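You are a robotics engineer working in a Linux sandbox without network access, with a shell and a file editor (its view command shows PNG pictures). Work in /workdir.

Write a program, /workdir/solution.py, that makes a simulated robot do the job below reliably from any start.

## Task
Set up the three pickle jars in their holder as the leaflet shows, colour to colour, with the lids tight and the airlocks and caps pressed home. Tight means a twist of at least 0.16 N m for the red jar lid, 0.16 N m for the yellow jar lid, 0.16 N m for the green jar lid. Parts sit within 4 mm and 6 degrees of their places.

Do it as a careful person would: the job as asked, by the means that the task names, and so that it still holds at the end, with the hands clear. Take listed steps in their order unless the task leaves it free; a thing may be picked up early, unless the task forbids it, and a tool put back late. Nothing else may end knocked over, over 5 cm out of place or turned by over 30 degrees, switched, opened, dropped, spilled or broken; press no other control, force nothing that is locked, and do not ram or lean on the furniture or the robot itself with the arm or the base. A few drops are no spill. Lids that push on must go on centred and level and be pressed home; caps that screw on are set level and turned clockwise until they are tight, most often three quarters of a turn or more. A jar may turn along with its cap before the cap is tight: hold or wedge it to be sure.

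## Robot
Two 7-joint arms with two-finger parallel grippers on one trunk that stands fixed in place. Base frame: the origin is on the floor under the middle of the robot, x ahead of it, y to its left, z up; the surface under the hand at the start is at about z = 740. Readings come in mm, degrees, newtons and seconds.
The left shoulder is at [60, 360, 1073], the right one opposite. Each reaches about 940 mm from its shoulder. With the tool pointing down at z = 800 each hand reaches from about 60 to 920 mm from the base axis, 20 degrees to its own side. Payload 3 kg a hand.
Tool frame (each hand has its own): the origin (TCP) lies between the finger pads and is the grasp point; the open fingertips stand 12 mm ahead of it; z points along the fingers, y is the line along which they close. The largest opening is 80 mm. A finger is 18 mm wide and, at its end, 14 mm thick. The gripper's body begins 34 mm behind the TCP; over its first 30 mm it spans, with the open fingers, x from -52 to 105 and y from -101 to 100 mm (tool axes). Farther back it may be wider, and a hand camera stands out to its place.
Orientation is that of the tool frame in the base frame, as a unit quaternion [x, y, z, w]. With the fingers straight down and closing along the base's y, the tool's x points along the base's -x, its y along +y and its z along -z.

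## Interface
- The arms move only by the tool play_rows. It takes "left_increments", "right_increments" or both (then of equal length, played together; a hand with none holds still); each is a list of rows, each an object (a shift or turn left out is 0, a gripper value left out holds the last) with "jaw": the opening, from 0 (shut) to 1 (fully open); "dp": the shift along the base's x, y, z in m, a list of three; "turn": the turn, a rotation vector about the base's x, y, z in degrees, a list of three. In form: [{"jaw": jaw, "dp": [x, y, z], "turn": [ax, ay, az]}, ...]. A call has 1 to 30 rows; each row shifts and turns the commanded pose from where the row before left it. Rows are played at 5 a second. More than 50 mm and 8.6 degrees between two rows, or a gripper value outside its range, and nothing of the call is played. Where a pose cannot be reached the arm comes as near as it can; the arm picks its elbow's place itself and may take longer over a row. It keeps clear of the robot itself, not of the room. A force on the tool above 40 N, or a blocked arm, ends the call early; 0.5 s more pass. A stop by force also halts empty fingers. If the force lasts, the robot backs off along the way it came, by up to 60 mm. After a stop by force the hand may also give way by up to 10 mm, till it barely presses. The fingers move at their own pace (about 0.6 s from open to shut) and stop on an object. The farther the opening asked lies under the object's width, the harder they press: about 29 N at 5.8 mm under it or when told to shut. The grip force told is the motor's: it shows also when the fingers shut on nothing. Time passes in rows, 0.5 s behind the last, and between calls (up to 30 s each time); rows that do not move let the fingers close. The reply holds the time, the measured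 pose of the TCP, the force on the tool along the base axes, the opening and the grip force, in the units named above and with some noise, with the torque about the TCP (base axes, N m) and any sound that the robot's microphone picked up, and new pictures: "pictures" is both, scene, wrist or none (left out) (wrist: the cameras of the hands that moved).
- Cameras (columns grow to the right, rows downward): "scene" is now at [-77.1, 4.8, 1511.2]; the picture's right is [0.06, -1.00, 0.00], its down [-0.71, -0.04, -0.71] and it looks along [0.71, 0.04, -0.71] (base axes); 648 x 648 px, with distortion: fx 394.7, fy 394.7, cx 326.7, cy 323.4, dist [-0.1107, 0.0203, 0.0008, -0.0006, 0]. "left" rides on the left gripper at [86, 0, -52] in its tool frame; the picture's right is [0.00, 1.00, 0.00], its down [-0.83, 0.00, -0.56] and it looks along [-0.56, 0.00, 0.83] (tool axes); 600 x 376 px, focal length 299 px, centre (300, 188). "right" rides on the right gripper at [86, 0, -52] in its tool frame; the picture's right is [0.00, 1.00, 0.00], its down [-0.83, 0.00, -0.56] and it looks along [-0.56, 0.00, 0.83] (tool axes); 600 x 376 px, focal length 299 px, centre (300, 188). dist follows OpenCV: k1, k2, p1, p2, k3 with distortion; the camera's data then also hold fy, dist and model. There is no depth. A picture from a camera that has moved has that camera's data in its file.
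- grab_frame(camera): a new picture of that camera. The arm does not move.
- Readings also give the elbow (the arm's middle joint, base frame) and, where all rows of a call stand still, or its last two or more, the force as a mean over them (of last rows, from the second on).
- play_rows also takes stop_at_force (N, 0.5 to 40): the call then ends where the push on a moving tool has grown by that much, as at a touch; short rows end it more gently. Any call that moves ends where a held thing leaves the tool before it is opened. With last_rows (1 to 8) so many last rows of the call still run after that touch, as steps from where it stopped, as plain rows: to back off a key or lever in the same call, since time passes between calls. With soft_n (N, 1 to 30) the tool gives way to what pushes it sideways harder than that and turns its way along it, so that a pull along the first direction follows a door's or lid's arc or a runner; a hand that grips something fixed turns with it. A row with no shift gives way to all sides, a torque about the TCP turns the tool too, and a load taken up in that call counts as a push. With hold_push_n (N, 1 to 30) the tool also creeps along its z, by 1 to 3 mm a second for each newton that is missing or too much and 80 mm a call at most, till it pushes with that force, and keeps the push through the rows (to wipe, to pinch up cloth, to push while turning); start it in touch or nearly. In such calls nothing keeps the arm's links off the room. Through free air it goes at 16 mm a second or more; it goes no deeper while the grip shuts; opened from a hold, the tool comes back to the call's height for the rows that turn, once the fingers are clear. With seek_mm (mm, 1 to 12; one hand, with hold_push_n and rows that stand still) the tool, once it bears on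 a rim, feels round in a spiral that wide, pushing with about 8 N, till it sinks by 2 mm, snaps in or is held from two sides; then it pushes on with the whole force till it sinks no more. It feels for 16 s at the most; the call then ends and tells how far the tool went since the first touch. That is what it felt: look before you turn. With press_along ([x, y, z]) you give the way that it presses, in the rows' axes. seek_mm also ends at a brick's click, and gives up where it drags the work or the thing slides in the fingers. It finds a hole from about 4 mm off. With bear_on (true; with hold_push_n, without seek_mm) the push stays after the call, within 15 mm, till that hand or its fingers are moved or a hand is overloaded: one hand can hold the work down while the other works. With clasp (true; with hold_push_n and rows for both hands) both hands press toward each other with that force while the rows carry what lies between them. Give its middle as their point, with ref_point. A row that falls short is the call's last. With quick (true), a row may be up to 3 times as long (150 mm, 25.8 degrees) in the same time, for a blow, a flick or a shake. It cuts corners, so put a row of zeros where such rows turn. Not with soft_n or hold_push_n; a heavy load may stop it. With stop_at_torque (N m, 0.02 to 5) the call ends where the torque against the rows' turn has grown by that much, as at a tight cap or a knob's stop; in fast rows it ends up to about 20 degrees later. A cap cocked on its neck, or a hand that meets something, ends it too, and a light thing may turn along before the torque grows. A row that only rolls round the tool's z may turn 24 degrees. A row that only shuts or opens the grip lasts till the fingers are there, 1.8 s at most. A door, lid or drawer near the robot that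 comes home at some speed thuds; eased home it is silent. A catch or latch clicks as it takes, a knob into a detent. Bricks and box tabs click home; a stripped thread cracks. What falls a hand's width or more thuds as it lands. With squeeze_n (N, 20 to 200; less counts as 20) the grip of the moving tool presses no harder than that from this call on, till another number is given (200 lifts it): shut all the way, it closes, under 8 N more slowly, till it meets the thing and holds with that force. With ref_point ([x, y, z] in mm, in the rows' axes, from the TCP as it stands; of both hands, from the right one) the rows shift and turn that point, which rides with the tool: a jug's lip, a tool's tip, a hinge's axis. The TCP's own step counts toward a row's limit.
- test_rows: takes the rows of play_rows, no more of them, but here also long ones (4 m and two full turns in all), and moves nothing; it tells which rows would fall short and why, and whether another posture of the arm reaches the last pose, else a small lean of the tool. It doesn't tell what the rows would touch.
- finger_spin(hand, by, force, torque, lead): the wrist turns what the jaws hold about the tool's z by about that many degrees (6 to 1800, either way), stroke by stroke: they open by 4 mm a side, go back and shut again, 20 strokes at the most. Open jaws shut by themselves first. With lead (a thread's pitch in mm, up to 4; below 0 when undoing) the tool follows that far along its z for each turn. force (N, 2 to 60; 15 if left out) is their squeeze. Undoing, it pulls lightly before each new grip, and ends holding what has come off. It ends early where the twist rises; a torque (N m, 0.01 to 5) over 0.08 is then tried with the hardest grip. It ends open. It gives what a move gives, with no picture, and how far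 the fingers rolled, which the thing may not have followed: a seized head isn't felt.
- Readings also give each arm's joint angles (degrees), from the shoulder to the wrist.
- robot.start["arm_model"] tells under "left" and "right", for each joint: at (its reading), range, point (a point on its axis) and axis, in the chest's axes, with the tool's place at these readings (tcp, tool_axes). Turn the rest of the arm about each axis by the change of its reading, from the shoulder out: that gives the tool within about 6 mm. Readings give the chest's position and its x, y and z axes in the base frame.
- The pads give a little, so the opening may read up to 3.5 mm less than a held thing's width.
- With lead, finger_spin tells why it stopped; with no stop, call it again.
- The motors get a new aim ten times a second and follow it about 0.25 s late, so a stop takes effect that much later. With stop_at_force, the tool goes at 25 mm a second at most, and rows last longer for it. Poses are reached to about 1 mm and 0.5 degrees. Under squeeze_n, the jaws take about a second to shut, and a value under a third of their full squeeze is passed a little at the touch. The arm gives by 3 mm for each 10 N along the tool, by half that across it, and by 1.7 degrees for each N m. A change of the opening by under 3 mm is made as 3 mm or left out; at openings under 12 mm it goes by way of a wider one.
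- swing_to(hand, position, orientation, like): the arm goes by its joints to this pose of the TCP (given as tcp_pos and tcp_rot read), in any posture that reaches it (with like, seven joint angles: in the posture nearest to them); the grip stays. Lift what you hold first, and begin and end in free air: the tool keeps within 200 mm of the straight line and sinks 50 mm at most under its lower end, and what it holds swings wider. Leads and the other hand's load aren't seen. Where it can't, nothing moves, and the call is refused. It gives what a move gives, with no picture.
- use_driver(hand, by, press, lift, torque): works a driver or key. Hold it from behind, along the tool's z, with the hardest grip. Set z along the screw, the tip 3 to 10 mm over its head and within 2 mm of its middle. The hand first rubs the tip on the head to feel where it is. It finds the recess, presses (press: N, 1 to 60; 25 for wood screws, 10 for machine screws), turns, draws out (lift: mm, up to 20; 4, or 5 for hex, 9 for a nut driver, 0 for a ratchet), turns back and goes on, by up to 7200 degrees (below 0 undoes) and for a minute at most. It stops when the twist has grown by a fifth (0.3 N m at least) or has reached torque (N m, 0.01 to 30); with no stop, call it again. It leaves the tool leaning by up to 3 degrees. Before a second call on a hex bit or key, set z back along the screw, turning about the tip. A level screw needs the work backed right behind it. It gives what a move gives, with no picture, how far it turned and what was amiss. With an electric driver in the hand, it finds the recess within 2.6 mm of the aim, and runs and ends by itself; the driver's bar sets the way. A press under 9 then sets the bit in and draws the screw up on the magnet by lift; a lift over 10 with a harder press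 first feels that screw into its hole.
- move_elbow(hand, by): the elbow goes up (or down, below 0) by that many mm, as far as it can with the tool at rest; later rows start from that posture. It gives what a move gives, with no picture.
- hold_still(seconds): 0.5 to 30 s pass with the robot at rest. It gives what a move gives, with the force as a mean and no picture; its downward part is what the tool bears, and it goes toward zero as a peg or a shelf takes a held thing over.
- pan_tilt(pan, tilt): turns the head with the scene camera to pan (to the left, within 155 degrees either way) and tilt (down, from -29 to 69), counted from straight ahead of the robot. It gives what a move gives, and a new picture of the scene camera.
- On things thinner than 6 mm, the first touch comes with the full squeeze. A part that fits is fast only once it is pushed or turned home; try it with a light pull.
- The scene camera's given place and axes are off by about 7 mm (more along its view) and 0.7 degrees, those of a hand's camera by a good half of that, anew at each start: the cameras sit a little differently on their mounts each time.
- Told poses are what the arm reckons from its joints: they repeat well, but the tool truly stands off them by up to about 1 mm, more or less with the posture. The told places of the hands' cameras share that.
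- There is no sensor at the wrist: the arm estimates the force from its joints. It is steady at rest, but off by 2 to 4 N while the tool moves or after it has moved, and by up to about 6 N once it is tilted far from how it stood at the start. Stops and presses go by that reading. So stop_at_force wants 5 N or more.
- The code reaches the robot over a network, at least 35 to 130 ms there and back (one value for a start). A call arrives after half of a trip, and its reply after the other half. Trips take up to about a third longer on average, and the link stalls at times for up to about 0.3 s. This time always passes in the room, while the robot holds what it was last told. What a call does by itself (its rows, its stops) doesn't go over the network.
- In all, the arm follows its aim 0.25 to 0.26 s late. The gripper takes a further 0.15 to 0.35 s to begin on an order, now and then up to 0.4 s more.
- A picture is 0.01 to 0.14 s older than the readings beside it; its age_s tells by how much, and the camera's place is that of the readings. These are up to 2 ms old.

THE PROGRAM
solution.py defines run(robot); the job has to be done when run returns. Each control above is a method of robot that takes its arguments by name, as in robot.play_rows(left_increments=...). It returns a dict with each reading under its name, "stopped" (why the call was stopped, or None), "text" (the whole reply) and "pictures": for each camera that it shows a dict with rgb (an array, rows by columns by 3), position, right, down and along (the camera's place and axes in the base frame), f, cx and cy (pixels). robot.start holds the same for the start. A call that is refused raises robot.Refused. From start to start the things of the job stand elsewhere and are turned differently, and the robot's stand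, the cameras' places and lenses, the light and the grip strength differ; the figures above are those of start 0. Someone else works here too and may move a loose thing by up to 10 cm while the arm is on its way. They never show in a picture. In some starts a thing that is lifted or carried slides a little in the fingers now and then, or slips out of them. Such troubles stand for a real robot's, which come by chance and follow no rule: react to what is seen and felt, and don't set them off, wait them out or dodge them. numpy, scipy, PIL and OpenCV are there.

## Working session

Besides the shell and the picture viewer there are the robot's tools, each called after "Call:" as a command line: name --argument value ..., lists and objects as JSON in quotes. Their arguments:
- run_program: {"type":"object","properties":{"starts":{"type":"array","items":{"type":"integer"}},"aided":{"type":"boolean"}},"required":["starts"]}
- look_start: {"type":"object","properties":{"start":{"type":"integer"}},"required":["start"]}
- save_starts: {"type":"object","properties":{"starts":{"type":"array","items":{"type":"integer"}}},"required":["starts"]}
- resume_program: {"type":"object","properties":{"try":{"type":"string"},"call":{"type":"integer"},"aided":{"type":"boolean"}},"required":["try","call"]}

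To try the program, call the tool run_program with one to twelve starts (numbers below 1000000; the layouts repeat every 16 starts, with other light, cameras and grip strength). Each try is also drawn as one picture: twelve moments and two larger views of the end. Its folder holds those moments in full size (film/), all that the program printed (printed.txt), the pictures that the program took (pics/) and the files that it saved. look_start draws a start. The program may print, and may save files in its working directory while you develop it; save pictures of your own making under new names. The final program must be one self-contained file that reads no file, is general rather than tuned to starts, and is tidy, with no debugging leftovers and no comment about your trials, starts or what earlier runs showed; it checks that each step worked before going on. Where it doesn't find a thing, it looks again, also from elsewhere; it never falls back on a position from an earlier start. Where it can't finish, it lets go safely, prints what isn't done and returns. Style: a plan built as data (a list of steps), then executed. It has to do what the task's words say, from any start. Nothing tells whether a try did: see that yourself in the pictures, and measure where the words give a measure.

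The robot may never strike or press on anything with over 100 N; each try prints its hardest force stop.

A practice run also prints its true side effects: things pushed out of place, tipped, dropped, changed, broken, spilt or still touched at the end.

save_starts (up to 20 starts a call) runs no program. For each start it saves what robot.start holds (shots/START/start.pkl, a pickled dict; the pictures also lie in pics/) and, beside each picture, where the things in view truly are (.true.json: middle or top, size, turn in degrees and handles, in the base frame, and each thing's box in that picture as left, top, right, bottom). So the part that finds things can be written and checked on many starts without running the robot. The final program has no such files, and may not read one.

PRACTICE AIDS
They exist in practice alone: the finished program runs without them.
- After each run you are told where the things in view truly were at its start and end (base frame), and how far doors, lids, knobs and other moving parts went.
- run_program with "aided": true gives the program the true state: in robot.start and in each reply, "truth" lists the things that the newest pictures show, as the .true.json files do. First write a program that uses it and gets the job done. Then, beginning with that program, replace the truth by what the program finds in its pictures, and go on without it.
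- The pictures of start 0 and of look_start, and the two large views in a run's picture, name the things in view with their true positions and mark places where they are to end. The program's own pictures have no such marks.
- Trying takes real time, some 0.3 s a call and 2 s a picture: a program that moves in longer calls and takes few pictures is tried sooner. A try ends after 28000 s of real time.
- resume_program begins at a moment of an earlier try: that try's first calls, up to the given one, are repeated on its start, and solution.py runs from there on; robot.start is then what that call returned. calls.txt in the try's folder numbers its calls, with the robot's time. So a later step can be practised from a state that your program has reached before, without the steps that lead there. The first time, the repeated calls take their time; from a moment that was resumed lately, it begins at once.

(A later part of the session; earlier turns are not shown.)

Call:
run_program --starts '[148,151,152,153,154,155]' --aided true

```text
start 148: the program ran to its end; ended at 2466 s after 1496 calls; force stops 0; side effects: none; picture: runs/028_start148/film.png
truly, at the start (base frame, mm): oak jar holder middle [640.0, 120.0, 757.0], turned -90.0 degrees; red label jar middle [487.0, 358.0, 799.0], turned -94.0 degrees; glass weight middle [534.0, 49.0, 753.0], turned 65.0 degrees; yellow label jar middle [872.0, 457.0, 799.0], turned 121.0 degrees; glass weight middle [593.0, 338.0, 753.0], turned -160.0 degrees; green label jar middle [686.0, 358.0, 799.0], turned -9.0 degrees; glass weight middle [776.0, 79.0, 753.0], turned 3.0 degrees; red jar lid middle [579.0, -212.0, 750.0], turned -12.0 degrees; red airlock middle [780.0, -8.0, 756.0], turned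 -126.0 degrees; red airlock cap middle [532.0, -88.0, 746.0], turned -106.0 degrees; yellow jar lid middle [469.0, 184.0, 750.0], turned -40.0 degrees; yellow airlock middle [719.0, -13.0, 756.0], turned 55.0 degrees; yellow airlock cap middle [921.0, -183.0, 746.0], turned 111.0 degrees; green jar lid middle [408.0, -115.0, 750.0], turned 113.0 degrees; green airlock middle [719.0, -348.0, 756.0], turned -68.0 degrees; green airlock cap middle [641.0, -410.0, 746.0], turned 0.0 degrees
truly, at the end (base frame, mm): oak jar holder middle [637.0, 123.0, 757.0], turned -91.0 degrees; red label jar middle [639.0, 218.0, 808.0], turned -91.0 degrees; yellow label jar middle [637.0, 123.0, 808.0], turned 89.0 degrees; glass weight middle [564.0, -77.0, 765.0], turned 124.0 degrees; green label jar middle [539.0, -40.0, 769.0], turned 123.0 degrees; glass weight middle [639.0, 218.0, 846.0], turned 161.0 degrees; red jar lid middle [639.0, 218.0, 865.0], turned 2.0 degrees; red airlock middle [639.0, 218.0, 908.0], turned -57.0 degrees; red airlock cap middle [639.0, 218.0, 950.0], turned -93.0 degrees; yellow jar lid middle [637.0, 123.0, 865.0], turned -131.0 degrees; yellow airlock middle [637.0, 123.0, 908.0], turned -146.0 degrees; yellow airlock cap middle [637.0, 123.0, 950.0], turned 79.0 degrees; green jar lid middle [570.0, -88.0, 770.0], turned -148.0 degrees; green airlock middle [506.0, -148.0, 756.0], turned 82.0 degrees; green airlock cap middle [548.0, -153.0, 759.0], turned 86.0 degrees
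put a weight into the yellow jar: the yellow weight slipped out of the fingers
put a weight into the green jar: the fingers did not close on the green weight as they should
press the yellow airlock into its lid: the yellow airlock slipped out of the fingers
press the yellow cap onto its airlock: the yellow cap slipped out of the fingers
press the green cap onto its airlock: the hand met something over the green cap
press the green cap onto its airlock: the green cap slipped out of the fingers
press the green cap onto its airlock: the green cap slipped out of the fingers
press the green cap onto its airlock: the hand met something over the green cap
press the green cap onto its airlock: the hand met something over the green cap
press the green cap onto its airlock: the hand met something over the green cap
press the green cap onto its airlock: the hand met something over the green cap
press the green cap onto its airlock: the hand met something over the green cap
press the green cap onto its airlock: the hand met something over the green cap
press the green cap onto its airlock: the hand met something over the green cap
press the green cap onto its airlock: the hand met something over the green cap
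press the green cap onto its airlock: the hand met something over the green cap
press the green cap onto its airlock: the hand met something over the green cap
Not done: press the green cap onto its airlock
cpu 339 views 248 calls 1496 t 2465.9

start 151: the program ran to its end; ended at 1137 s after 631 calls; force stops 0; side effects: none; picture: runs/028_start151/film.png
truly, at the start (base frame, mm): oak jar holder middle [643.0, 45.0, 757.0], turned -95.0 degrees; red label jar middle [821.0, 303.0, 799.0], turned 38.0 degrees; glass weight middle [513.0, 12.0, 753.0], turned -25.0 degrees; yellow label jar middle [512.0, 232.0, 799.0], turned 20.0 degrees; glass weight middle [430.0, 287.0, 753.0], turned 177.0 degrees; green label jar middle [650.0, 339.0, 799.0], turned -92.0 degrees; glass weight middle [633.0, 257.0, 753.0], turned 58.0 degrees; red jar lid middle [574.0, -372.0, 750.0], turned -86.0 degrees; red airlock middle [622.0, -469.0, 756.0], turned 59.0 degrees; red airlock cap middle [400.0, 12.0, 746.0], turned -163.0 degrees; yellow jar lid middle [578.0, -189.0, 750.0], turned -100.0 degrees; yellow airlock middle [464.0, -206.0, 756.0], turned -116.0 degrees; yellow airlock cap middle [450.0, -313.0, 746.0], turned -90.0 degrees; green jar lid middle [623.0, -283.0, 750.0], turned -108.0 degrees; green airlock middle [753.0, 54.0, 756.0], turned -92.0 degrees; green airlock cap middle [825.0, -337.0, 746.0], turned 74.0 degrees
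truly, at the end (base frame, mm): oak jar holder middle [643.0, 45.0, 757.0], turned -95.0 degrees; red label jar middle [651.0, 139.0, 808.0], turned -4.0 degrees; glass weight middle [641.0, 45.0, 846.0], turned -21.0 degrees; yellow label jar middle [643.0, 45.0, 808.0], turned -7.0 degrees; glass weight middle [634.0, -49.0, 846.0], turned 156.0 degrees; green label jar middle [634.0, -50.0, 808.0], turned -95.0 degrees; glass weight middle [651.0, 139.0, 846.0], turned 99.0 degrees; red jar lid middle [651.0, 139.0, 865.0], turned -135.0 degrees; red airlock middle [651.0, 139.0, 908.0], turned -125.0 degrees; red airlock cap middle [651.0, 139.0, 950.0], turned -139.0 degrees; yellow jar lid middle [643.0, 45.0, 865.0], turned 133.0 degrees; yellow airlock middle [643.0, 45.0, 908.0], turned -50.0 degrees; yellow airlock cap middle [643.0, 45.0, 950.0], turned -66.0 degrees; green jar lid middle [634.0, -50.0, 865.0], turned -174.0 degrees; green airlock middle [634.0, -50.0, 908.0], turned -20.0 degrees; green airlock cap middle [634.0, -50.0, 950.0], turned 99.0 degrees
fetch forward what the jars would hem in: the green airlock slipped out of the fingers
stand the yellow jar in its pocket: the yellow jar slipped out of the fingers
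put a weight into the green jar: the green weight slipped out of the fingers
press the green airlock into its lid: the green airlock slipped out of the fingers
All three jars are set up.
cpu 178 views 102 calls 631 t 1137.2

start 152: the program ran to its end; ended at 1271 s after 793 calls; force stops 0; side effects: pickle cap red on the floor; picture: runs/028_start152/film.png
truly, at the start (base frame, mm): oak jar holder middle [713.0, 135.0, 757.0], turned -89.0 degrees; red label jar middle [710.0, 411.0, 799.0], turned 72.0 degrees; glass weight middle [480.0, 450.0, 753.0], turned -133.0 degrees; yellow label jar middle [521.0, 212.0, 799.0], turned -84.0 degrees; glass weight middle [841.0, 214.0, 753.0], turned -115.0 degrees; green label jar middle [831.0, 437.0, 799.0], turned 156.0 degrees; glass weight middle [509.0, 332.0, 753.0], turned 81.0 degrees; red jar lid middle [740.0, -389.0, 750.0], turned -11.0 degrees; red airlock middle [515.0, -147.0, 756.0], turned -40.0 degrees; red airlock cap middle [634.0, -62.0, 746.0], turned 153.0 degrees; yellow jar lid middle [550.0, 81.0, 750.0], turned 73.0 degrees; yellow airlock middle [744.0, -185.0, 756.0], turned -150.0 degrees; yellow airlock cap middle [564.0, -240.0, 746.0], turned -179.0 degrees; green jar lid middle [517.0, -51.0, 750.0], turned 8.0 degrees; green airlock middle [861.0, 70.0, 756.0], turned -38.0 degrees; green airlock cap middle [609.0, 212.0, 746.0], turned -175.0 degrees
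truly, at the end (base frame, mm): oak jar holder middle [713.0, 135.0, 757.0], turned -89.0 degrees; red label jar middle [712.0, 229.0, 808.0], turned 91.0 degrees; glass weight middle [713.0, 40.0, 846.0], turned -172.0 degrees; yellow label jar middle [713.0, 135.0, 808.0], turned -88.0 degrees; glass weight middle [714.0, 135.0, 846.0], turned -115.0 degrees; green label jar middle [714.0, 39.0, 808.0], turned 91.0 degrees; glass weight middle [711.0, 229.0, 846.0], turned 79.0 degrees; red jar lid middle [712.0, 229.0, 865.0], turned -55.0 degrees; red airlock middle [711.0, 229.0, 908.0], turned 178.0 degrees; red airlock cap middle [1089.0, 1541.0, 6.0], turned -129.0 degrees; yellow jar lid middle [713.0, 135.0, 865.0], turned -1.0 degrees; yellow airlock middle [713.0, 135.0, 908.0], turned 178.0 degrees; yellow airlock cap middle [713.0, 135.0, 950.0], turned -163.0 degrees; green jar lid middle [714.0, 39.0, 865.0], turned -78.0 degrees; green airlock middle [714.0, 39.0, 908.0], turned -149.0 degrees; green airlock cap middle [609.0, 212.0, 746.0], turned -175.0 degrees
fetch forward what the jars would hem in: the green airlock slipped out of the fingers
stand the yellow jar in its pocket: the yellow jar slipped out of the fingers
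put a weight into the green jar: the green weight slipped out of the fingers
press the red cap onto its airlock: the red cap slipped out of the fingers
press the red cap onto its airlock: the red cap is nowhere to be seen
press the red cap onto its airlock: the red cap is nowhere to be seen
 line 1721, in overview
    self.use(hand)
    ~~~~~~~~^^^^^^
  File "solution.py", line 1705, in use
    self.park(other)
    ~~~~~~~~~^^^^^^^
  File "solution
cpu 165 views 139 calls 793 t 1271.0

start 153: the program ran to its end; ended at 1369 s after 754 calls; force stops 0; side effects: none; picture: runs/028_start153/film.png
truly, at the start (base frame, mm): oak jar holder middle [714.0, 95.0, 757.0], turned -91.0 degrees; red label jar middle [688.0, 486.0, 799.0], turned 131.0 degrees; glass weight middle [483.0, 87.0, 753.0], turned 52.0 degrees; yellow label jar middle [962.0, 382.0, 799.0], turned -74.0 degrees; glass weight middle [570.0, 411.0, 753.0], turned -169.0 degrees; green label jar middle [405.0, 187.0, 799.0], turned -156.0 degrees; glass weight middle [586.0, 317.0, 753.0], turned -76.0 degrees; red jar lid middle [875.0, -153.0, 750.0], turned 76.0 degrees; red airlock middle [825.0, 79.0, 756.0], turned 126.0 degrees; red airlock cap middle [509.0, 167.0, 746.0], turned -89.0 degrees; yellow jar lid middle [688.0, -114.0, 750.0], turned 89.0 degrees; yellow airlock middle [470.0, -228.0, 756.0], turned 91.0 degrees; yellow airlock cap middle [581.0, -213.0, 746.0], turned 22.0 degrees; green jar lid middle [575.0, -103.0, 750.0], turned -165.0 degrees; green airlock middle [732.0, -294.0, 756.0], turned -85.0 degrees; green airlock cap middle [627.0, -330.0, 746.0], turned -7.0 degrees
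truly, at the end (base frame, mm): oak jar holder middle [714.0, 95.0, 757.0], turned -92.0 degrees; red label jar middle [717.0, 190.0, 808.0], turned 90.0 degrees; glass weight middle [717.0, 189.0, 846.0], turned 60.0 degrees; yellow label jar middle [714.0, 95.0, 808.0], turned 179.0 degrees; glass weight middle [711.0, 1.0, 846.0], turned 165.0 degrees; green label jar middle [711.0, 1.0, 808.0], turned 178.0 degrees; glass weight middle [715.0, 96.0, 846.0], turned -90.0 degrees; red jar lid middle [717.0, 190.0, 865.0], turned 16.0 degrees; red airlock middle [717.0, 190.0, 908.0], turned -21.0 degrees; red airlock cap middle [717.0, 190.0, 950.0], turned -57.0 degrees; yellow jar lid middle [714.0, 95.0, 865.0], turned -2.0 degrees; yellow airlock middle [714.0, 95.0, 908.0], turned -150.0 degrees; yellow airlock cap middle [714.0, 95.0, 950.0], turned 36.0 degrees; green jar lid middle [711.0, 1.0, 865.0], turned 103.0 degrees; green airlock middle [711.0, 1.0, 908.0], turned 178.0 degrees; green airlock cap middle [711.0, 1.0, 950.0], turned 20.0 degrees
stand the yellow jar in its pocket: the yellow jar slipped out of the fingers
screw the red lid on tight: the holder did not show where it had been
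press the yellow airlock into its lid: the yellow airlock slipped out of the fingers
press the red cap onto its airlock: the red cap slipped out of the fingers
All three jars are set up.
cpu 179 views 117 calls 754 t 1369.0

start 154: the program ran to its end; ended at 2349 s after 943 calls; force stops 0; side effects: none; picture: runs/028_start154/film.png
truly, at the start (base frame, mm): oak jar holder middle [622.0, -10.0, 757.0], turned -91.0 degrees; red label jar middle [508.0, 159.0, 799.0], turned -106.0 degrees; glass weight middle [489.0, 333.0, 753.0], turned -119.0 degrees; yellow label jar middle [649.0, 457.0, 799.0], turned -92.0 degrees; glass weight middle [438.0, 38.0, 753.0], turned 136.0 degrees; green label jar middle [635.0, 269.0, 799.0], turned -34.0 degrees; glass weight middle [730.0, 255.0, 753.0], turned 128.0 degrees; red jar lid middle [518.0, -440.0, 750.0], turned 113.0 degrees; red airlock middle [734.0, -154.0, 756.0], turned -40.0 degrees; red airlock cap middle [576.0, -261.0, 746.0], turned 149.0 degrees; yellow jar lid middle [735.0, 62.0, 750.0], turned -165.0 degrees; yellow airlock middle [505.0, -131.0, 756.0], turned -21.0 degrees; yellow airlock cap middle [658.0, -350.0, 746.0], turned 97.0 degrees; green jar lid middle [482.0, -230.0, 750.0], turned 149.0 degrees; green airlock middle [504.0, -59.0, 756.0], turned 105.0 degrees; green airlock cap middle [915.0, -393.0, 746.0], turned 121.0 degrees
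truly, at the end (base frame, mm): oak jar holder middle [622.0, -10.0, 757.0], turned -91.0 degrees; red label jar middle [624.0, 85.0, 808.0], turned -90.0 degrees; glass weight middle [618.0, -111.0, 846.0], turned -136.0 degrees; yellow label jar middle [621.0, -11.0, 808.0], turned -90.0 degrees; glass weight middle [622.0, -11.0, 846.0], turned 121.0 degrees; green label jar middle [619.0, -106.0, 808.0], turned -90.0 degrees; glass weight middle [624.0, 84.0, 846.0], turned 113.0 degrees; red jar lid middle [624.0, 85.0, 865.0], turned 69.0 degrees; red airlock middle [624.0, 85.0, 908.0], turned 44.0 degrees; red airlock cap middle [624.0, 85.0, 950.0], turned -152.0 degrees; yellow jar lid middle [621.0, -11.0, 865.0], turned 120.0 degrees; yellow airlock middle [621.0, -11.0, 908.0], turned -44.0 degrees; yellow airlock cap middle [621.0, -11.0, 950.0], turned 127.0 degrees; green jar lid middle [619.0, -106.0, 866.0], turned -15.0 degrees; green airlock middle [619.0, -105.0, 909.0], turned -26.0 degrees; green airlock cap middle [619.0, -105.0, 952.0], turned 137.0 degrees
stand the yellow jar in its pocket: the yellow jar slipped out of the fingers
put a weight into the green jar: the green weight slipped out of the fingers
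screw the green lid on tight: the green lid slipped out of the fingers
screw the green lid on tight: the green lid slipped out of the fingers
All three jars are set up.
cpu 178 views 157 calls 943 t 2348.8

start 155: the program ran to its end; ended at 1338 s after 751 calls; force stops 0; side effects: none; picture: runs/028_start155/film.png
truly, at the start (base frame, mm): oak jar holder middle [761.0, 14.0, 757.0], turned -91.0 degrees; red label jar middle [731.0, 431.0, 799.0], turned 58.0 degrees; glass weight middle [801.0, 225.0, 753.0], turned 145.0 degrees; yellow label jar middle [603.0, 98.0, 799.0], turned 81.0 degrees; glass weight middle [943.0, 352.0, 753.0], turned -165.0 degrees; green label jar middle [715.0, 214.0, 799.0], turned 103.0 degrees; glass weight middle [696.0, 337.0, 753.0], turned 61.0 degrees; red jar lid middle [581.0, -255.0, 750.0], turned 0.0 degrees; red airlock middle [864.0, -81.0, 756.0], turned 73.0 degrees; red airlock cap middle [521.0, -156.0, 746.0], turned 70.0 degrees; yellow jar lid middle [690.0, -388.0, 750.0], turned -1.0 degrees; yellow airlock middle [641.0, -145.0, 756.0], turned 50.0 degrees; yellow airlock cap middle [546.0, -21.0, 746.0], turned 61.0 degrees; green jar lid middle [721.0, -287.0, 750.0], turned -157.0 degrees; green airlock middle [817.0, -451.0, 756.0], turned -39.0 degrees; green airlock cap middle [558.0, -345.0, 746.0], turned -161.0 degrees
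truly, at the end (base frame, mm): oak jar holder middle [761.0, 14.0, 757.0], turned -91.0 degrees; red label jar middle [763.0, 109.0, 808.0], turned 0.0 degrees; glass weight middle [760.0, 14.0, 846.0], turned 114.0 degrees; yellow label jar middle [761.0, 14.0, 808.0], turned 88.0 degrees; glass weight middle [762.0, 109.0, 846.0], turned 135.0 degrees; green label jar middle [759.0, -81.0, 808.0], turned 89.0 degrees; glass weight middle [760.0, -82.0, 846.0], turned 45.0 degrees; red jar lid middle [763.0, 109.0, 865.0], turned -76.0 degrees; red airlock middle [763.0, 109.0, 908.0], turned 178.0 degrees; red airlock cap middle [763.0, 109.0, 950.0], turned 112.0 degrees; yellow jar lid middle [761.0, 14.0, 865.0], turned -63.0 degrees; yellow airlock middle [760.0, 14.0, 908.0], turned 151.0 degrees; yellow airlock cap middle [761.0, 14.0, 950.0], turned 75.0 degrees; green jar lid middle [759.0, -81.0, 865.0], turned 127.0 degrees; green airlock middle [759.0, -81.0, 908.0], turned 53.0 degrees; green airlock cap middle [759.0, -81.0, 950.0], turned -147.0 degrees
stand the yellow jar in its pocket: the yellow jar slipped out of the fingers
put a weight into the yellow jar: the yellow weight slipped out of the fingers
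press the yellow airlock into its lid: the yellow airlock does not show in the fingers as it should
press the yellow airlock into its lid: the yellow airlock slipped out of the fingers
press the green airlock into its lid: the green airlock slipped out of the fingers
press the green airlock into its lid: the green airlock slipped out of the fingers
All three jars are set up.
cpu 193 views 119 calls 751 t 1338.3
```

```bash
cd /workdir; awk '/STEP press the green airlock/{f=1} f' runs/028_start148/trace.txt | head -90 | cut -c1-170
```

```text
 948.9 #541 STEP press the green airlock into its lid
 948.9 #541   take green airlock (719.2,-347.5,756.0) right slant 60 skew 0 cost 10.5 
 977.7 #550    recheck True green airlock ag 0.78/179 err (-1.1,0.4,-0.0) lean 90.0/90
 982.4 #552     feel 8.0 free (-0.2,-0.2,-0.6) z 755.4
 984.1 #553     shut 31.7 28.1
 998.5 #559     elbow right [343.0, -299.1, 1225.0]
 999.5 #561    grasp green airlock ag 1.00/214 err (-2.1,0.8,-1.7) lean 0.1/0 change (0.1,0.6,1.9) (0.1,-0.2,-0.2)
 999.5 #561    holder holder ag 0.00/0 err (-2.0,1.6,-0.0) lean 0.0/0
1000.5 #563    grasp green airlock ag 0.99/213 err (-1.6,1.2,-1.4) lean 0.1/0 change (1.2,0.2,-0.2) (-0.0,-0.1,0.0)
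1000.5 #563    holder holder ag 0.00/0 err (-2.1,1.2,-0.0) lean 0.0/0
1000.5 #563    lined green lid ag 0.22/105 err (-1.3,0.4,-0.5) lean 0.0/0 off (0.3,0.2) z 929.2
1003.8 #565     feel 8.0 free (0.2,0.3,1.6) z 927.8
1007.6 #566     ['heard: snap']
1007.6 #566     feel 29.0 touch (0.8,-0.6,26.7) z 926.5
1010.6 #569    seated green airlock ag 0.00/85 err (-1.3,0.4,-0.0) lean 0.0/0 fast True
1010.6 #569 STEP press the yellow cap onto its airlock
1010.6 #569   take yellow cap (922.0,-183.1,746.5) right slant 55 skew 0 cost 27.6 to (460.0,0.0,740.0) lean 0
1028.0 #576    recheck True yellow cap ag 0.99/120 err (-0.6,-0.2,0.5) lean 0.0/0
1032.2 #578     feel 8.0 free (-0.6,0.1,-1.2) z 758.0
1033.8 #579     shut 37.1 27.7
1048.4 #584     ['heard: thud']
1048.4 #584    DROP yellow cap (454.1,-0.9,998.6)
1049.6 #585 !! press the yellow cap onto its airlock: the yellow cap slipped out of the fingers
1049.6 #585 STEP press the yellow cap onto its airlock
1049.6 #585    SEARCH yellow cap
1081.5 #603     elbow left [12.1, 312.9, 1393.0]
1094.2 #609     elbow left [160.8, 296.0, 1376.9]
1106.3 #617    review lost ['yellow cap']
1106.3 #617    examine True (445.4,14.4,746.5) yellow cap ag 1.00/103 err (0.2,-0.3,0.5) lean 0.0/0
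1106.3 #617    found yellow cap (447.2,14.7,746.5) lean 0 
1106.3 #617   take yellow cap (447.2,14.7,746.5) left slant 0 skew 0 cost 0.1 
1114.5 #623    recheck True yellow cap ag 1.00/119 err (-0.2,-0.3,0.5) lean 0.0/0
1118.7 #625     feel 8.0 free (0.5,0.3,1.3) z 754.8
1120.6 #626     shut 37.1 28.0
1127.6 #632    grasp yellow cap ag 1.00/83 err (0.5,0.4,0.4) lean 0.5/0 change (-0.3,0.9,-0.6) (-0.0,0.4,0.0)
1127.6 #632    holder holder ag 0.86/279 err (-0.5,0.9,-0.0) lean 0.0/0
1127.6 #632    lined yellow airlock ag 0.02/83 err (0.7,0.9,0.0) lean 0.0/0 off (1.1,-1.5) z 957.5
1131.3 #634     feel 8.0 touch (0.1,-0.4,5.1) z 959.6
1136.9 #635     ['heard: snap']
1136.9 #635     feel 29.0 touch (0.9,-0.1,19.1) z 950.7
1139.0 #638    seated yellow cap ag 0.91/120 err (-0.3,0.9,-0.2) lean 0.0/0 fast True
1139.0 #638 STEP press the red cap onto its airlock
1139.0 #638   take red cap (531.9,-88.6,746.5) left slant 5 skew 0 cost 0.1 
1144.9 #642    recheck True red cap ag 1.00/120 err (0.0,-0.2,0.5) lean 0.0/0
1148.8 #644     feel 8.0 free (0.2,0.3,-0.3) z 753.9
1150.0 #645     shut 37.1 27.8
1158.0 #651    grasp red cap ag 0.99/73 err (0.3,0.5,0.7) lean 0.1/0 change (-0.1,0.5,-0.9) (0.0,0.1,-0.0)
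1158.0 #651    holder holder ag 0.77/291 err (-1.1,0.3,-0.0) lean 0.0/0
1158.0 #651    lined red airlock ag 0.07/86 err (-0.2,0.0,0.0) lean 0.0/0 off (0.5,-1.5) z 956.4
1161.4 #653     feel 8.0 touch (0.5,0.4,5.2) z 958.6
1167.0 #654     ['heard: snap']
1167.0 #654     feel 29.0 touch (0.9,0.1,20.1) z 950.7
1169.1 #657    seated red cap ag 0.86/120 err (-0.2,0.0,-0.2) lean 0.0/0 fast True
1169.1 #657 STEP press the green cap onto its airlock
1169.1 #657   take green cap (640.6,-410.1,746.5) right slant 0 skew 0 cost 0.1 
1174.7 #661     elbow left [-93.0, 325.0, 1359.0]
1183.2 #667    recheck True green cap ag 0.65/120 err (-0.9,-0.7,0.5) lean 0.0/0
1187.4 #669     feel 8.0 free (-0.1,-0.3,0.3) z 753.8
1189.0 #670     shut 37.1 28.4
1197.8 #676    grasp green cap ag 1.00/85 err (-0.6,-0.6,-1.1) lean 0.2/0 change (-0.5,-0.6,1.4) (-0.0,-0.3,0.0)
1197.8 #676    holder holder ag 0.89/289 err (-1.4,0.4,-0.0) lean 0.0/0
1197.8 #676    lined green airlock ag 0.00/89 err (-0.5,-0.4,-0.0) lean 0.0/0 off (0.1,0.2) z 958.5
1201.0 #678     feel 8.0 free (0.9,0.5,3.2) z 958.7
1207.1 #679     ['heard: snap']
1207.1 #679     feel 29.0 touch (0.8,0.0,16.8) z 947.5
1209.2 #682    seated green cap ag 0.00/120 err (9.5,203.6,188.8) lean 0.0/106 fast True
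1209.2 #682 STEP look the jars over
1229.6 #700    shows True red cap ag 1.00/83 err (-0.1,0.5,0.8) lean 0.0/0
1229.6 #700    shows True yellow cap ag 0.99/69 err (-0.1,0.0,0.6) lean 0.0/0
1229.6 #700    shows False green cap ag 0.00/37 err (9.5,217.6,189.8) lean 0.0/105
1229.6 #700    shows False green cap ag 0.03/87 err (9.5,217.2,188.5) lean 0.0/105
1229.6 #700    shows False green cap ag 0.00/30 err (9.5,217.6,189.8) lean 0.0/105
1229.6 #700    SEARCH green cap
1233.2 #704    shows False green cap ag 0.00/117 err (9.5,217.6,189.8) lean 0.0/105
1236.5 #709    shows False green cap ag 0.01/86 err (9.5,217.6,187.8) lean 0.0/105
1239.5 #713    shows False green cap ag 0.02/86 err (9.5,217.6,189.3) lean 0.0/105
1242.6 #717    shows False green cap ag 0.00/111 err (9.5,217.6,189.8) lean 0.0/105
1285.7 #745    review lost ['green cap']
1306.0 #760    examine True (624.8,-192.5,759.0) green cap ag 0.43/70 err (-1.1,0.6,-0.5) lean 73.7/105
1306.0 #760    found green cap (622.9,-189.4,759.5) lean 74 
1306.0 #760 STEP press the green cap onto its airlock
1306.0 #760   take green cap (622.9,-189.4,759.5) left slant 35 skew 0 cost 4.0 
1313.8 #764     elbow right [-101.0, -343.1, 1356.2]
1324.2 #770    recheck True green cap ag 0.98/58 err (0.3,1.5,-0.5) lean 73.7/105
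1326.6 #772     ['heard: pop']
1326.6 #772     feel 8.0 touch (0.8,-0.6,41.9) z 804.2
1327.6 #773 !! press the green cap onto its airlock: the hand met something over the green cap
1327.6 #773 STEP press the green cap onto its airlock
1327.6 #773    SEARCH green cap
1368.8 #800    review lost ['green cap']
```

```bash
cd /workdir; awk '/STEP put a weight into the green/{f=1} /STEP press the yellow airlock/{f=0} f' runs/028_start154/trace.txt | cut -c1-260 | head -120
```

```text
 312.3 #213 STEP put a weight into the green jar
 312.3 #213   take green weight (489.3,332.2,753.5) left slant 0 skew 0 cost 0.0 
 317.4 #217    recheck True green weight ag 0.84/120 err (0.6,-0.3,0.5) lean 0.0/0
 321.5 #219     feel 8.0 free (-0.1,0.8,0.1) z 766.1
 322.7 #220     shut 12.9 37.0
 331.2 #226    grasp green weight ag 0.45/82 err (0.6,-0.7,-0.7) lean 0.2/1 change (0.3,0.8,2.8) (-0.0,-0.0,-0.0)
 331.2 #226    holder holder ag 0.84/286 err (-1.3,-1.1,-0.0) lean 0.0/0
 332.3 #228    grasp green weight ag 0.59/82 err (1.2,-0.1,-0.5) lean 0.2/1 change (-0.0,0.2,-0.0) (0.0,-0.0,-0.0)
 332.3 #228    holder holder ag 0.85/286 err (-1.2,-0.8,-0.0) lean 0.0/0
 332.3 #228    lined green jar ag 0.99/92 err (-0.4,-0.9,0.0) lean 0.0/0 off (-0.6,0.2) z 861.6
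 333.7 #229    DROP green weight (618.7,-106.0,898.0)
 334.9 #230 !! put a weight into the green jar: the green weight slipped out of the fingers
 334.9 #230 STEP put a weight into the green jar
 334.9 #230    SEARCH green weight
 350.3 #239    shows True green weight ag 0.09/120 err (-6.9,-1.5,0.4) lean 0.0/90
 350.3 #239    found green weight (618.6,-105.9,846.5) lean 0 placed
 350.3 #239 STEP screw the yellow lid on tight
 350.3 #239   take yellow lid (735.0,61.4,749.5) left slant 15 skew 0 cost 4.8 
 367.1 #248    recheck True yellow lid ag 1.00/183 err (-0.5,-0.2,-0.5) lean 0.0/0
 371.3 #250     feel 8.0 free (-0.3,-0.5,0.1) z 755.5
 373.0 #251     shut 57.9 36.5
 378.7 #257    grasp yellow lid ag 1.00/164 err (-0.2,-0.2,0.6) lean 0.7/0 change (0.2,-0.3,-0.0) (-0.1,1.0,-0.0)
 378.7 #257    holder holder ag 0.95/307 err (-1.1,-1.0,-0.0) lean 0.0/0
 378.7 #257    lined yellow jar ag 0.00/0 err (-0.6,-0.4,-0.0) lean 0.0/0 off (-0.4,-0.2) z 870.4
 381.9 #259     feel 8.0 touch (0.5,-0.1,8.2) z 875.6
 384.1 #262    shows True yellow lid ag 1.00/183 err (0.2,-0.2,0.1) lean 0.0/0
 384.1 #262    seated yellow lid ag 0.14/181 err (-0.6,-0.4,-5.5) lean 0.0/0 fast False
 387.0 #266    holder holder ag 0.87/251 err (-1.6,-1.3,-0.0) lean 0.0/0
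 389.8 #267     feel 8.0 free (-0.0,0.4,-0.9) z 872.6
 420.5 #268     finger_spin ['fingers rolled: 418.0', 'strokes: 4', 'stopped: the twist at the wrist rose to the torque asked for'] [620.8, -10.6, 867.9]
 423.0 #271    shows True yellow lid ag 0.99/185 err (-1.3,0.0,-1.1) lean 0.0/0
 423.0 #271 STEP screw the red lid on tight
 423.0 #271   take red lid (518.3,-442.2,749.5) right slant 0 skew 0 cost 0.7 
 432.3 #275     elbow left [-51.1, 240.0, 1356.0]
 440.7 #281    recheck True red lid ag 0.98/184 err (0.5,-1.0,-0.5) lean 0.0/0
 445.3 #283     feel 8.0 free (0.1,-0.0,-0.1) z 753.4
 447.0 #284     shut 58.2 36.9
 456.1 #290    grasp red lid ag 0.94/161 err (-0.5,-0.6,1.1) lean 0.6/0 change (1.1,-0.3,-1.3) (-0.0,0.6,-0.0)
 456.1 #290    holder holder ag 0.86/140 err (-0.5,-1.2,-0.0) lean 0.0/0
 456.1 #290    lined red jar ag 0.79/184 err (-0.6,-1.0,-0.0) lean 0.0/0 off (1.8,1.6) z 867.1
 459.2 #292     feel 8.0 touch (0.6,0.5,9.1) z 873.2
 461.4 #295    shows True red lid ag 0.98/184 err (0.7,-0.1,-0.6) lean 0.0/0
 461.4 #295    seated red lid ag 0.09/183 err (-0.6,-1.0,-5.5) lean 0.0/0 fast False
 463.6 #299    holder holder ag 0.80/132 err (-0.1,-1.1,-0.0) lean 0.0/0
 466.4 #300     feel 8.0 free (-0.1,-0.5,0.2) z 873.7
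 506.3 #301     finger_spin ['fingers rolled: 438.0', 'strokes: 5', 'stopped: the twist at the wrist rose to the torque asked for'] [623.8, 83.8, 868.5]
 508.6 #304    shows True red lid ag 1.00/184 err (0.1,-1.1,0.1) lean 0.0/0
 508.6 #304 STEP screw the green lid on tight
 508.6 #304   take green lid (481.9,-231.3,749.5) right slant 5 skew 0 cost 0.7 
 515.8 #308    recheck True green lid ag 0.95/184 err (0.7,-1.2,-0.5) lean 0.0/0
 520.1 #310     feel 8.0 free (0.1,0.5,0.2) z 754.4
 521.8 #311     shut 57.6 37.1
 527.9 #317    grasp green lid ag 0.90/136 err (0.5,-0.2,0.5) lean 0.1/0 change (1.1,0.1,-0.8) (-0.1,-0.1,0.0)
 527.9 #317    holder holder ag 0.76/133 err (-0.9,-0.4,-0.0) lean 0.0/0
 527.9 #317    lined green jar ag 0.86/195 err (-0.1,-0.8,0.0) lean 0.0/0 off (-1.6,-0.7) z 868.8
 530.9 #319     feel 8.0 touch (0.2,0.2,11.7) z 877.5
 533.0 #322    shows True green lid ag 0.76/185 err (0.5,-1.2,0.7) lean 0.0/4
 533.0 #322    seated green lid ag 0.07/182 err (-0.1,-1.8,-7.5) lean 0.0/4 fast False
 535.4 #326    holder holder ag 0.80/125 err (-0.2,-0.3,-0.0) lean 0.0/0
 538.2 #327     feel 8.0 free (-0.7,0.7,0.1) z 873.6
 580.8 #328     finger_spin ['fingers rolled: 540.0', 'strokes: 4'] [618.2, -105.5, 874.5]
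 622.4 #329     finger_spin ['fingers rolled: 540.0', 'strokes: 4'] [618.4, -106.2, 875.8]
 624.7 #332    shows True green lid ag 0.59/183 err (1.2,-1.1,-1.5) lean 0.0/7
 629.6 #336     feel 8.0 free (0.5,0.7,-0.4) z 873.1
 640.1 #337     finger_spin ['fingers rolled: -290.0', 'strokes: 2', 'stopped: it has come off its thread and is still held'] [619.1, -105.4, 881.2]
 641.4 #338     shut 57.6 36.8
 644.0 #339     feel 8.0 free (-0.3,0.0,0.8) z 902.0
 648.9 #343    grasp green lid ag 0.88/129 err (-0.0,-1.2,1.3) lean 7.0/7 change (0.0,0.3,-4.7) (-0.4,7.0,0.0)
 648.9 #343    holder holder ag 0.23/75 err (-0.5,-1.5,-0.0) lean 0.0/0
 652.2 #348    grasp green lid ag 0.99/130 err (0.4,-1.0,1.3) lean 0.4/1 change (0.2,-0.0,-0.0) (-0.5,-0.0,0.1)
 652.2 #348    holder holder ag 0.15/73 err (-0.5,-1.7,-0.0) lean 0.0/0
 652.2 #348    lined green jar ag 0.87/203 err (0.4,-0.7,0.0) lean 0.0/0 off (1.0,0.3) z 863.8
 655.1 #350     feel 8.0 touch (0.8,0.0,12.0) z 872.8
 657.3 #353    shows True green lid ag 0.65/185 err (-0.3,-0.4,0.6) lean 0.0/6
 657.3 #353    seated green lid ag 0.06/183 err (-0.6,-0.7,-7.5) lean 0.0/6 fast False
 657.3 #353 STEP screw the green lid on tight
 659.6 #357    holder holder ag 0.25/75 err (0.2,-1.9,-0.0) lean 0.0/0
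 662.5 #358     feel 8.0 free (0.1,-0.6,-0.7) z 872.8
 695.1 #359     finger_spin ['fingers rolled: 540.0', 'strokes: 4'] [619.2, -106.7, 874.6]
 736.3 #360     finger_spin ['fingers rolled: 540.0', 'strokes: 4'] [618.6, -106.7, 876.0]
 738.7 #363    shows True green lid ag 0.51/183 err (1.6,-1.7,-2.1) lean 0.0/8
 747.8 #367     feel 8.0 free (0.5,-0.1,-0.6) z 872.9
 756.2 #368     finger_spin ['fingers rolled: -110.0', 'strokes: 2', 'stopped: it has come off its thread and is still held'] [620.0, -105.9, 879.0]
 757.5 #369     shut 58.2 36.3
 760.1 #370     feel 8.0 free (-0.2,-0.6,0.0) z 899.0
 764.8 #374    grasp green lid ag 0.65/156 err (-0.2,-1.6,0.8) lean 4.6/9 change (1.1,1.5,-5.0) (0.5,-4.7,0.0)
 764.8 #374    holder holder ag 0.15/75 err (-0.5,-1.1,-0.0) lean 0.0/0
 766.2 #376    grasp green lid ag 0.79/155 err (-0.7,-1.3,0.5) lean 1.5/6 change (-1.0,-0.6,-0.2) (1.6,-0.3,0.9)
 766.2 #376    holder holder ag 0.34/74 err (0.3,-1.0,-0.0) lean 0.0/0
 766.2 #376    lined green jar ag 0.00/0 err (1.2,-0.9,0.0) lean 0.0/0 off (0.9,-0.6) z 863.4
 769.0 #378     feel 8.0 touch (-0.4,0.0,16.9) z 877.3
 786.1 #379     play_rows ['the right tool went since the first touch: [-1.1, 0.1, -3.3]'] [619.1, -105.8, 872.5]
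 787.8 #382    grasp green lid ag 0.88/154 err (-0.3,-0.7,0.7) lean 2.0/4 change (0.4,-0.1,0.1) (1.2,-1.7,0.0)
 787.8 #382    holder holder ag 0.31/74 err (0.4,-1.1,-0.0) lean 0.0/0
 787.8 #382    lined green jar ag 0.63/92 err (-0.1,-0.8,0.0) lean 0.0/0 off (-0.7,0.8) z 863.4
 790.2 #384     feel 8.0 touch (-0.2,-0.1,12.0) z 872.4
 807.4 #385     play_rows ['the right tool went since the first touch: [-0.3, -0.1, -0.1]'] [619.8, -105.3, 872.2]
 810.0 #388    shows True green lid ag 0.63/186 err (-0.0,-0.7,0.0) lean 0.0/6
 810.0 #388    seated green lid ag 0.11/183 err (-0.1,-0.8,-7.5) lean 0.0/6 fast False
 810.0 #388 STEP screw the green lid on tight
 814.9 #392    holder holder ag 0.87/297 err (-1.1,-1.2,-0.0) lean 0.0/0
 817.7 #393     feel 8.0 free (1.1,0.2,0.2) z 873.7
 860.1 #394     finger_spin ['fingers rolled: 540.0', 'strokes: 5'] [618.7, -105.7, 875.3]
 903.0 #395     finger_spin ['fingers rolled: 540.0', 'strokes: 5'] [618.8, -106.0, 875.0]
 905.3 #398    shows True green lid ag 0.63/183 err (0.3,0.1,-0.4) lean 0.0/5
 910.1 #402     feel 8.0 free (0.0,0.0,0.1) z 873.6
 920.3 #403     finger_spin ['fingers rolled: -220.0', 'strokes: 2', 'stopped: it has come off its thread and is still held'] [618.2, -105.3, 881.3]
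 921.6 #404     shut 57.6 36.1
 924.2 #405     feel 8.0 free (0.5,-0.6,0.0) z 901.2
 929.1 #409    grasp green lid ag 0.91/133 err (0.1,-1.3,0.3) lean 4.3/5 change (-0.4,0.2,-3.0) (-0.4,4.1,0.0)
 929.1 #409    holder holder ag 0.27/75 err (-0.3,-1.6,-0.0) lean 0.0/0
 930.3 #411    grasp green lid ag 0.95/132 err (0.1,-0.7,0.5) lean 0.4/2 change (-0.1,0.2,-0.4) (-0.3,0.2,0.0)
 930.3 #411    holder holder ag 0.17/76 err (-0.4,-1.6,-0.0) lean 0.0/0
 930.3 #411    lined green jar ag 0.85/196 err (0.2,-1.0,0.0) lean 0.0/0 off (0.1,-0.3) z 865.1
 933.1 #413     feel 8.0 touch (0.5,0.3,11.5) z 873.6
 935.5 #416    shows True green lid ag 0.69/185 err (-0.3,-0.7,0.6) lean 0.0/6
 935.5 #416    seated green lid ag 0.08/182 err (-0.8,-1.0,-7.5) lean 0.0/6 fast False
 935.5 #416 STEP screw the green lid on tight
 955.5 #436     elbow left [-74.1, 404.9, 1366.8]
 959.7 #441     elbow left [-102.1, 343.0, 1356.0]
```

```bash
cd /workdir; ls; ls dev dev/src; wc -l dev/src/*; ls runs | tail -20
```

```text
__pycache__
dev
lay.py
pics
runs
shots
solution.py
start0
dev:
bak
base.py
build.sh
ed.py
ev1.py
ev10.py
ev11.py
ev12.py
ev13.py
ev14.py
ev15.py
ev16.py
ev17.py
ev18.py
ev19.py
ev2.py
ev20.py
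ev21.py
ev22.py
ev23.py
ev24.py
ev25.py
ev26.py
ev27.py
ev28.py
ev29.py
ev3.py
ev30.py
ev31.py
ev32.py
ev33.py
ev34.py
ev35.py
ev36.py
ev37.py
ev38.py
ev4.py
ev5.py
ev6.py
ev7.py
ev8.py
ev9.py
ex1.py
ex2.py
ex3.py
ex4.py
ex5.py
geo.py
h_drop.py
h_flip.py
h_log.py
h_resume.py
h_survey.py
h_x.py
kin.py
kin1.py
lay2.py
layouts.pkl
lg.py
mkresume.py
mont.py
moved.py
rectify.py
resume.pkl
roomy0.pkl
roomy1.pkl
sol.py
src
st.py
t5.py
vis0.py

dev/src:
10_geometry.py
20_vision.py
30_reach.py
40_hand.py
50_planner.py
60_scene.py
70_job.py
   314 dev/src/10_geometry.py
   592 dev/src/20_vision.py
   137 dev/src/30_reach.py
   233 dev/src/40_hand.py
   367 dev/src/50_planner.py
   299 dev/src/60_scene.py
   379 dev/src/70_job.py
  2321 total
025_start121
025_start123
026_start128
026_start131
026_start132
026_start137
026_start138
026_start140
027_start144
027_start145
027_start146
027_start147
027_start149
027_start150
028_start148
028_start151
028_start152
028_start153
028_start154
028_start155
```

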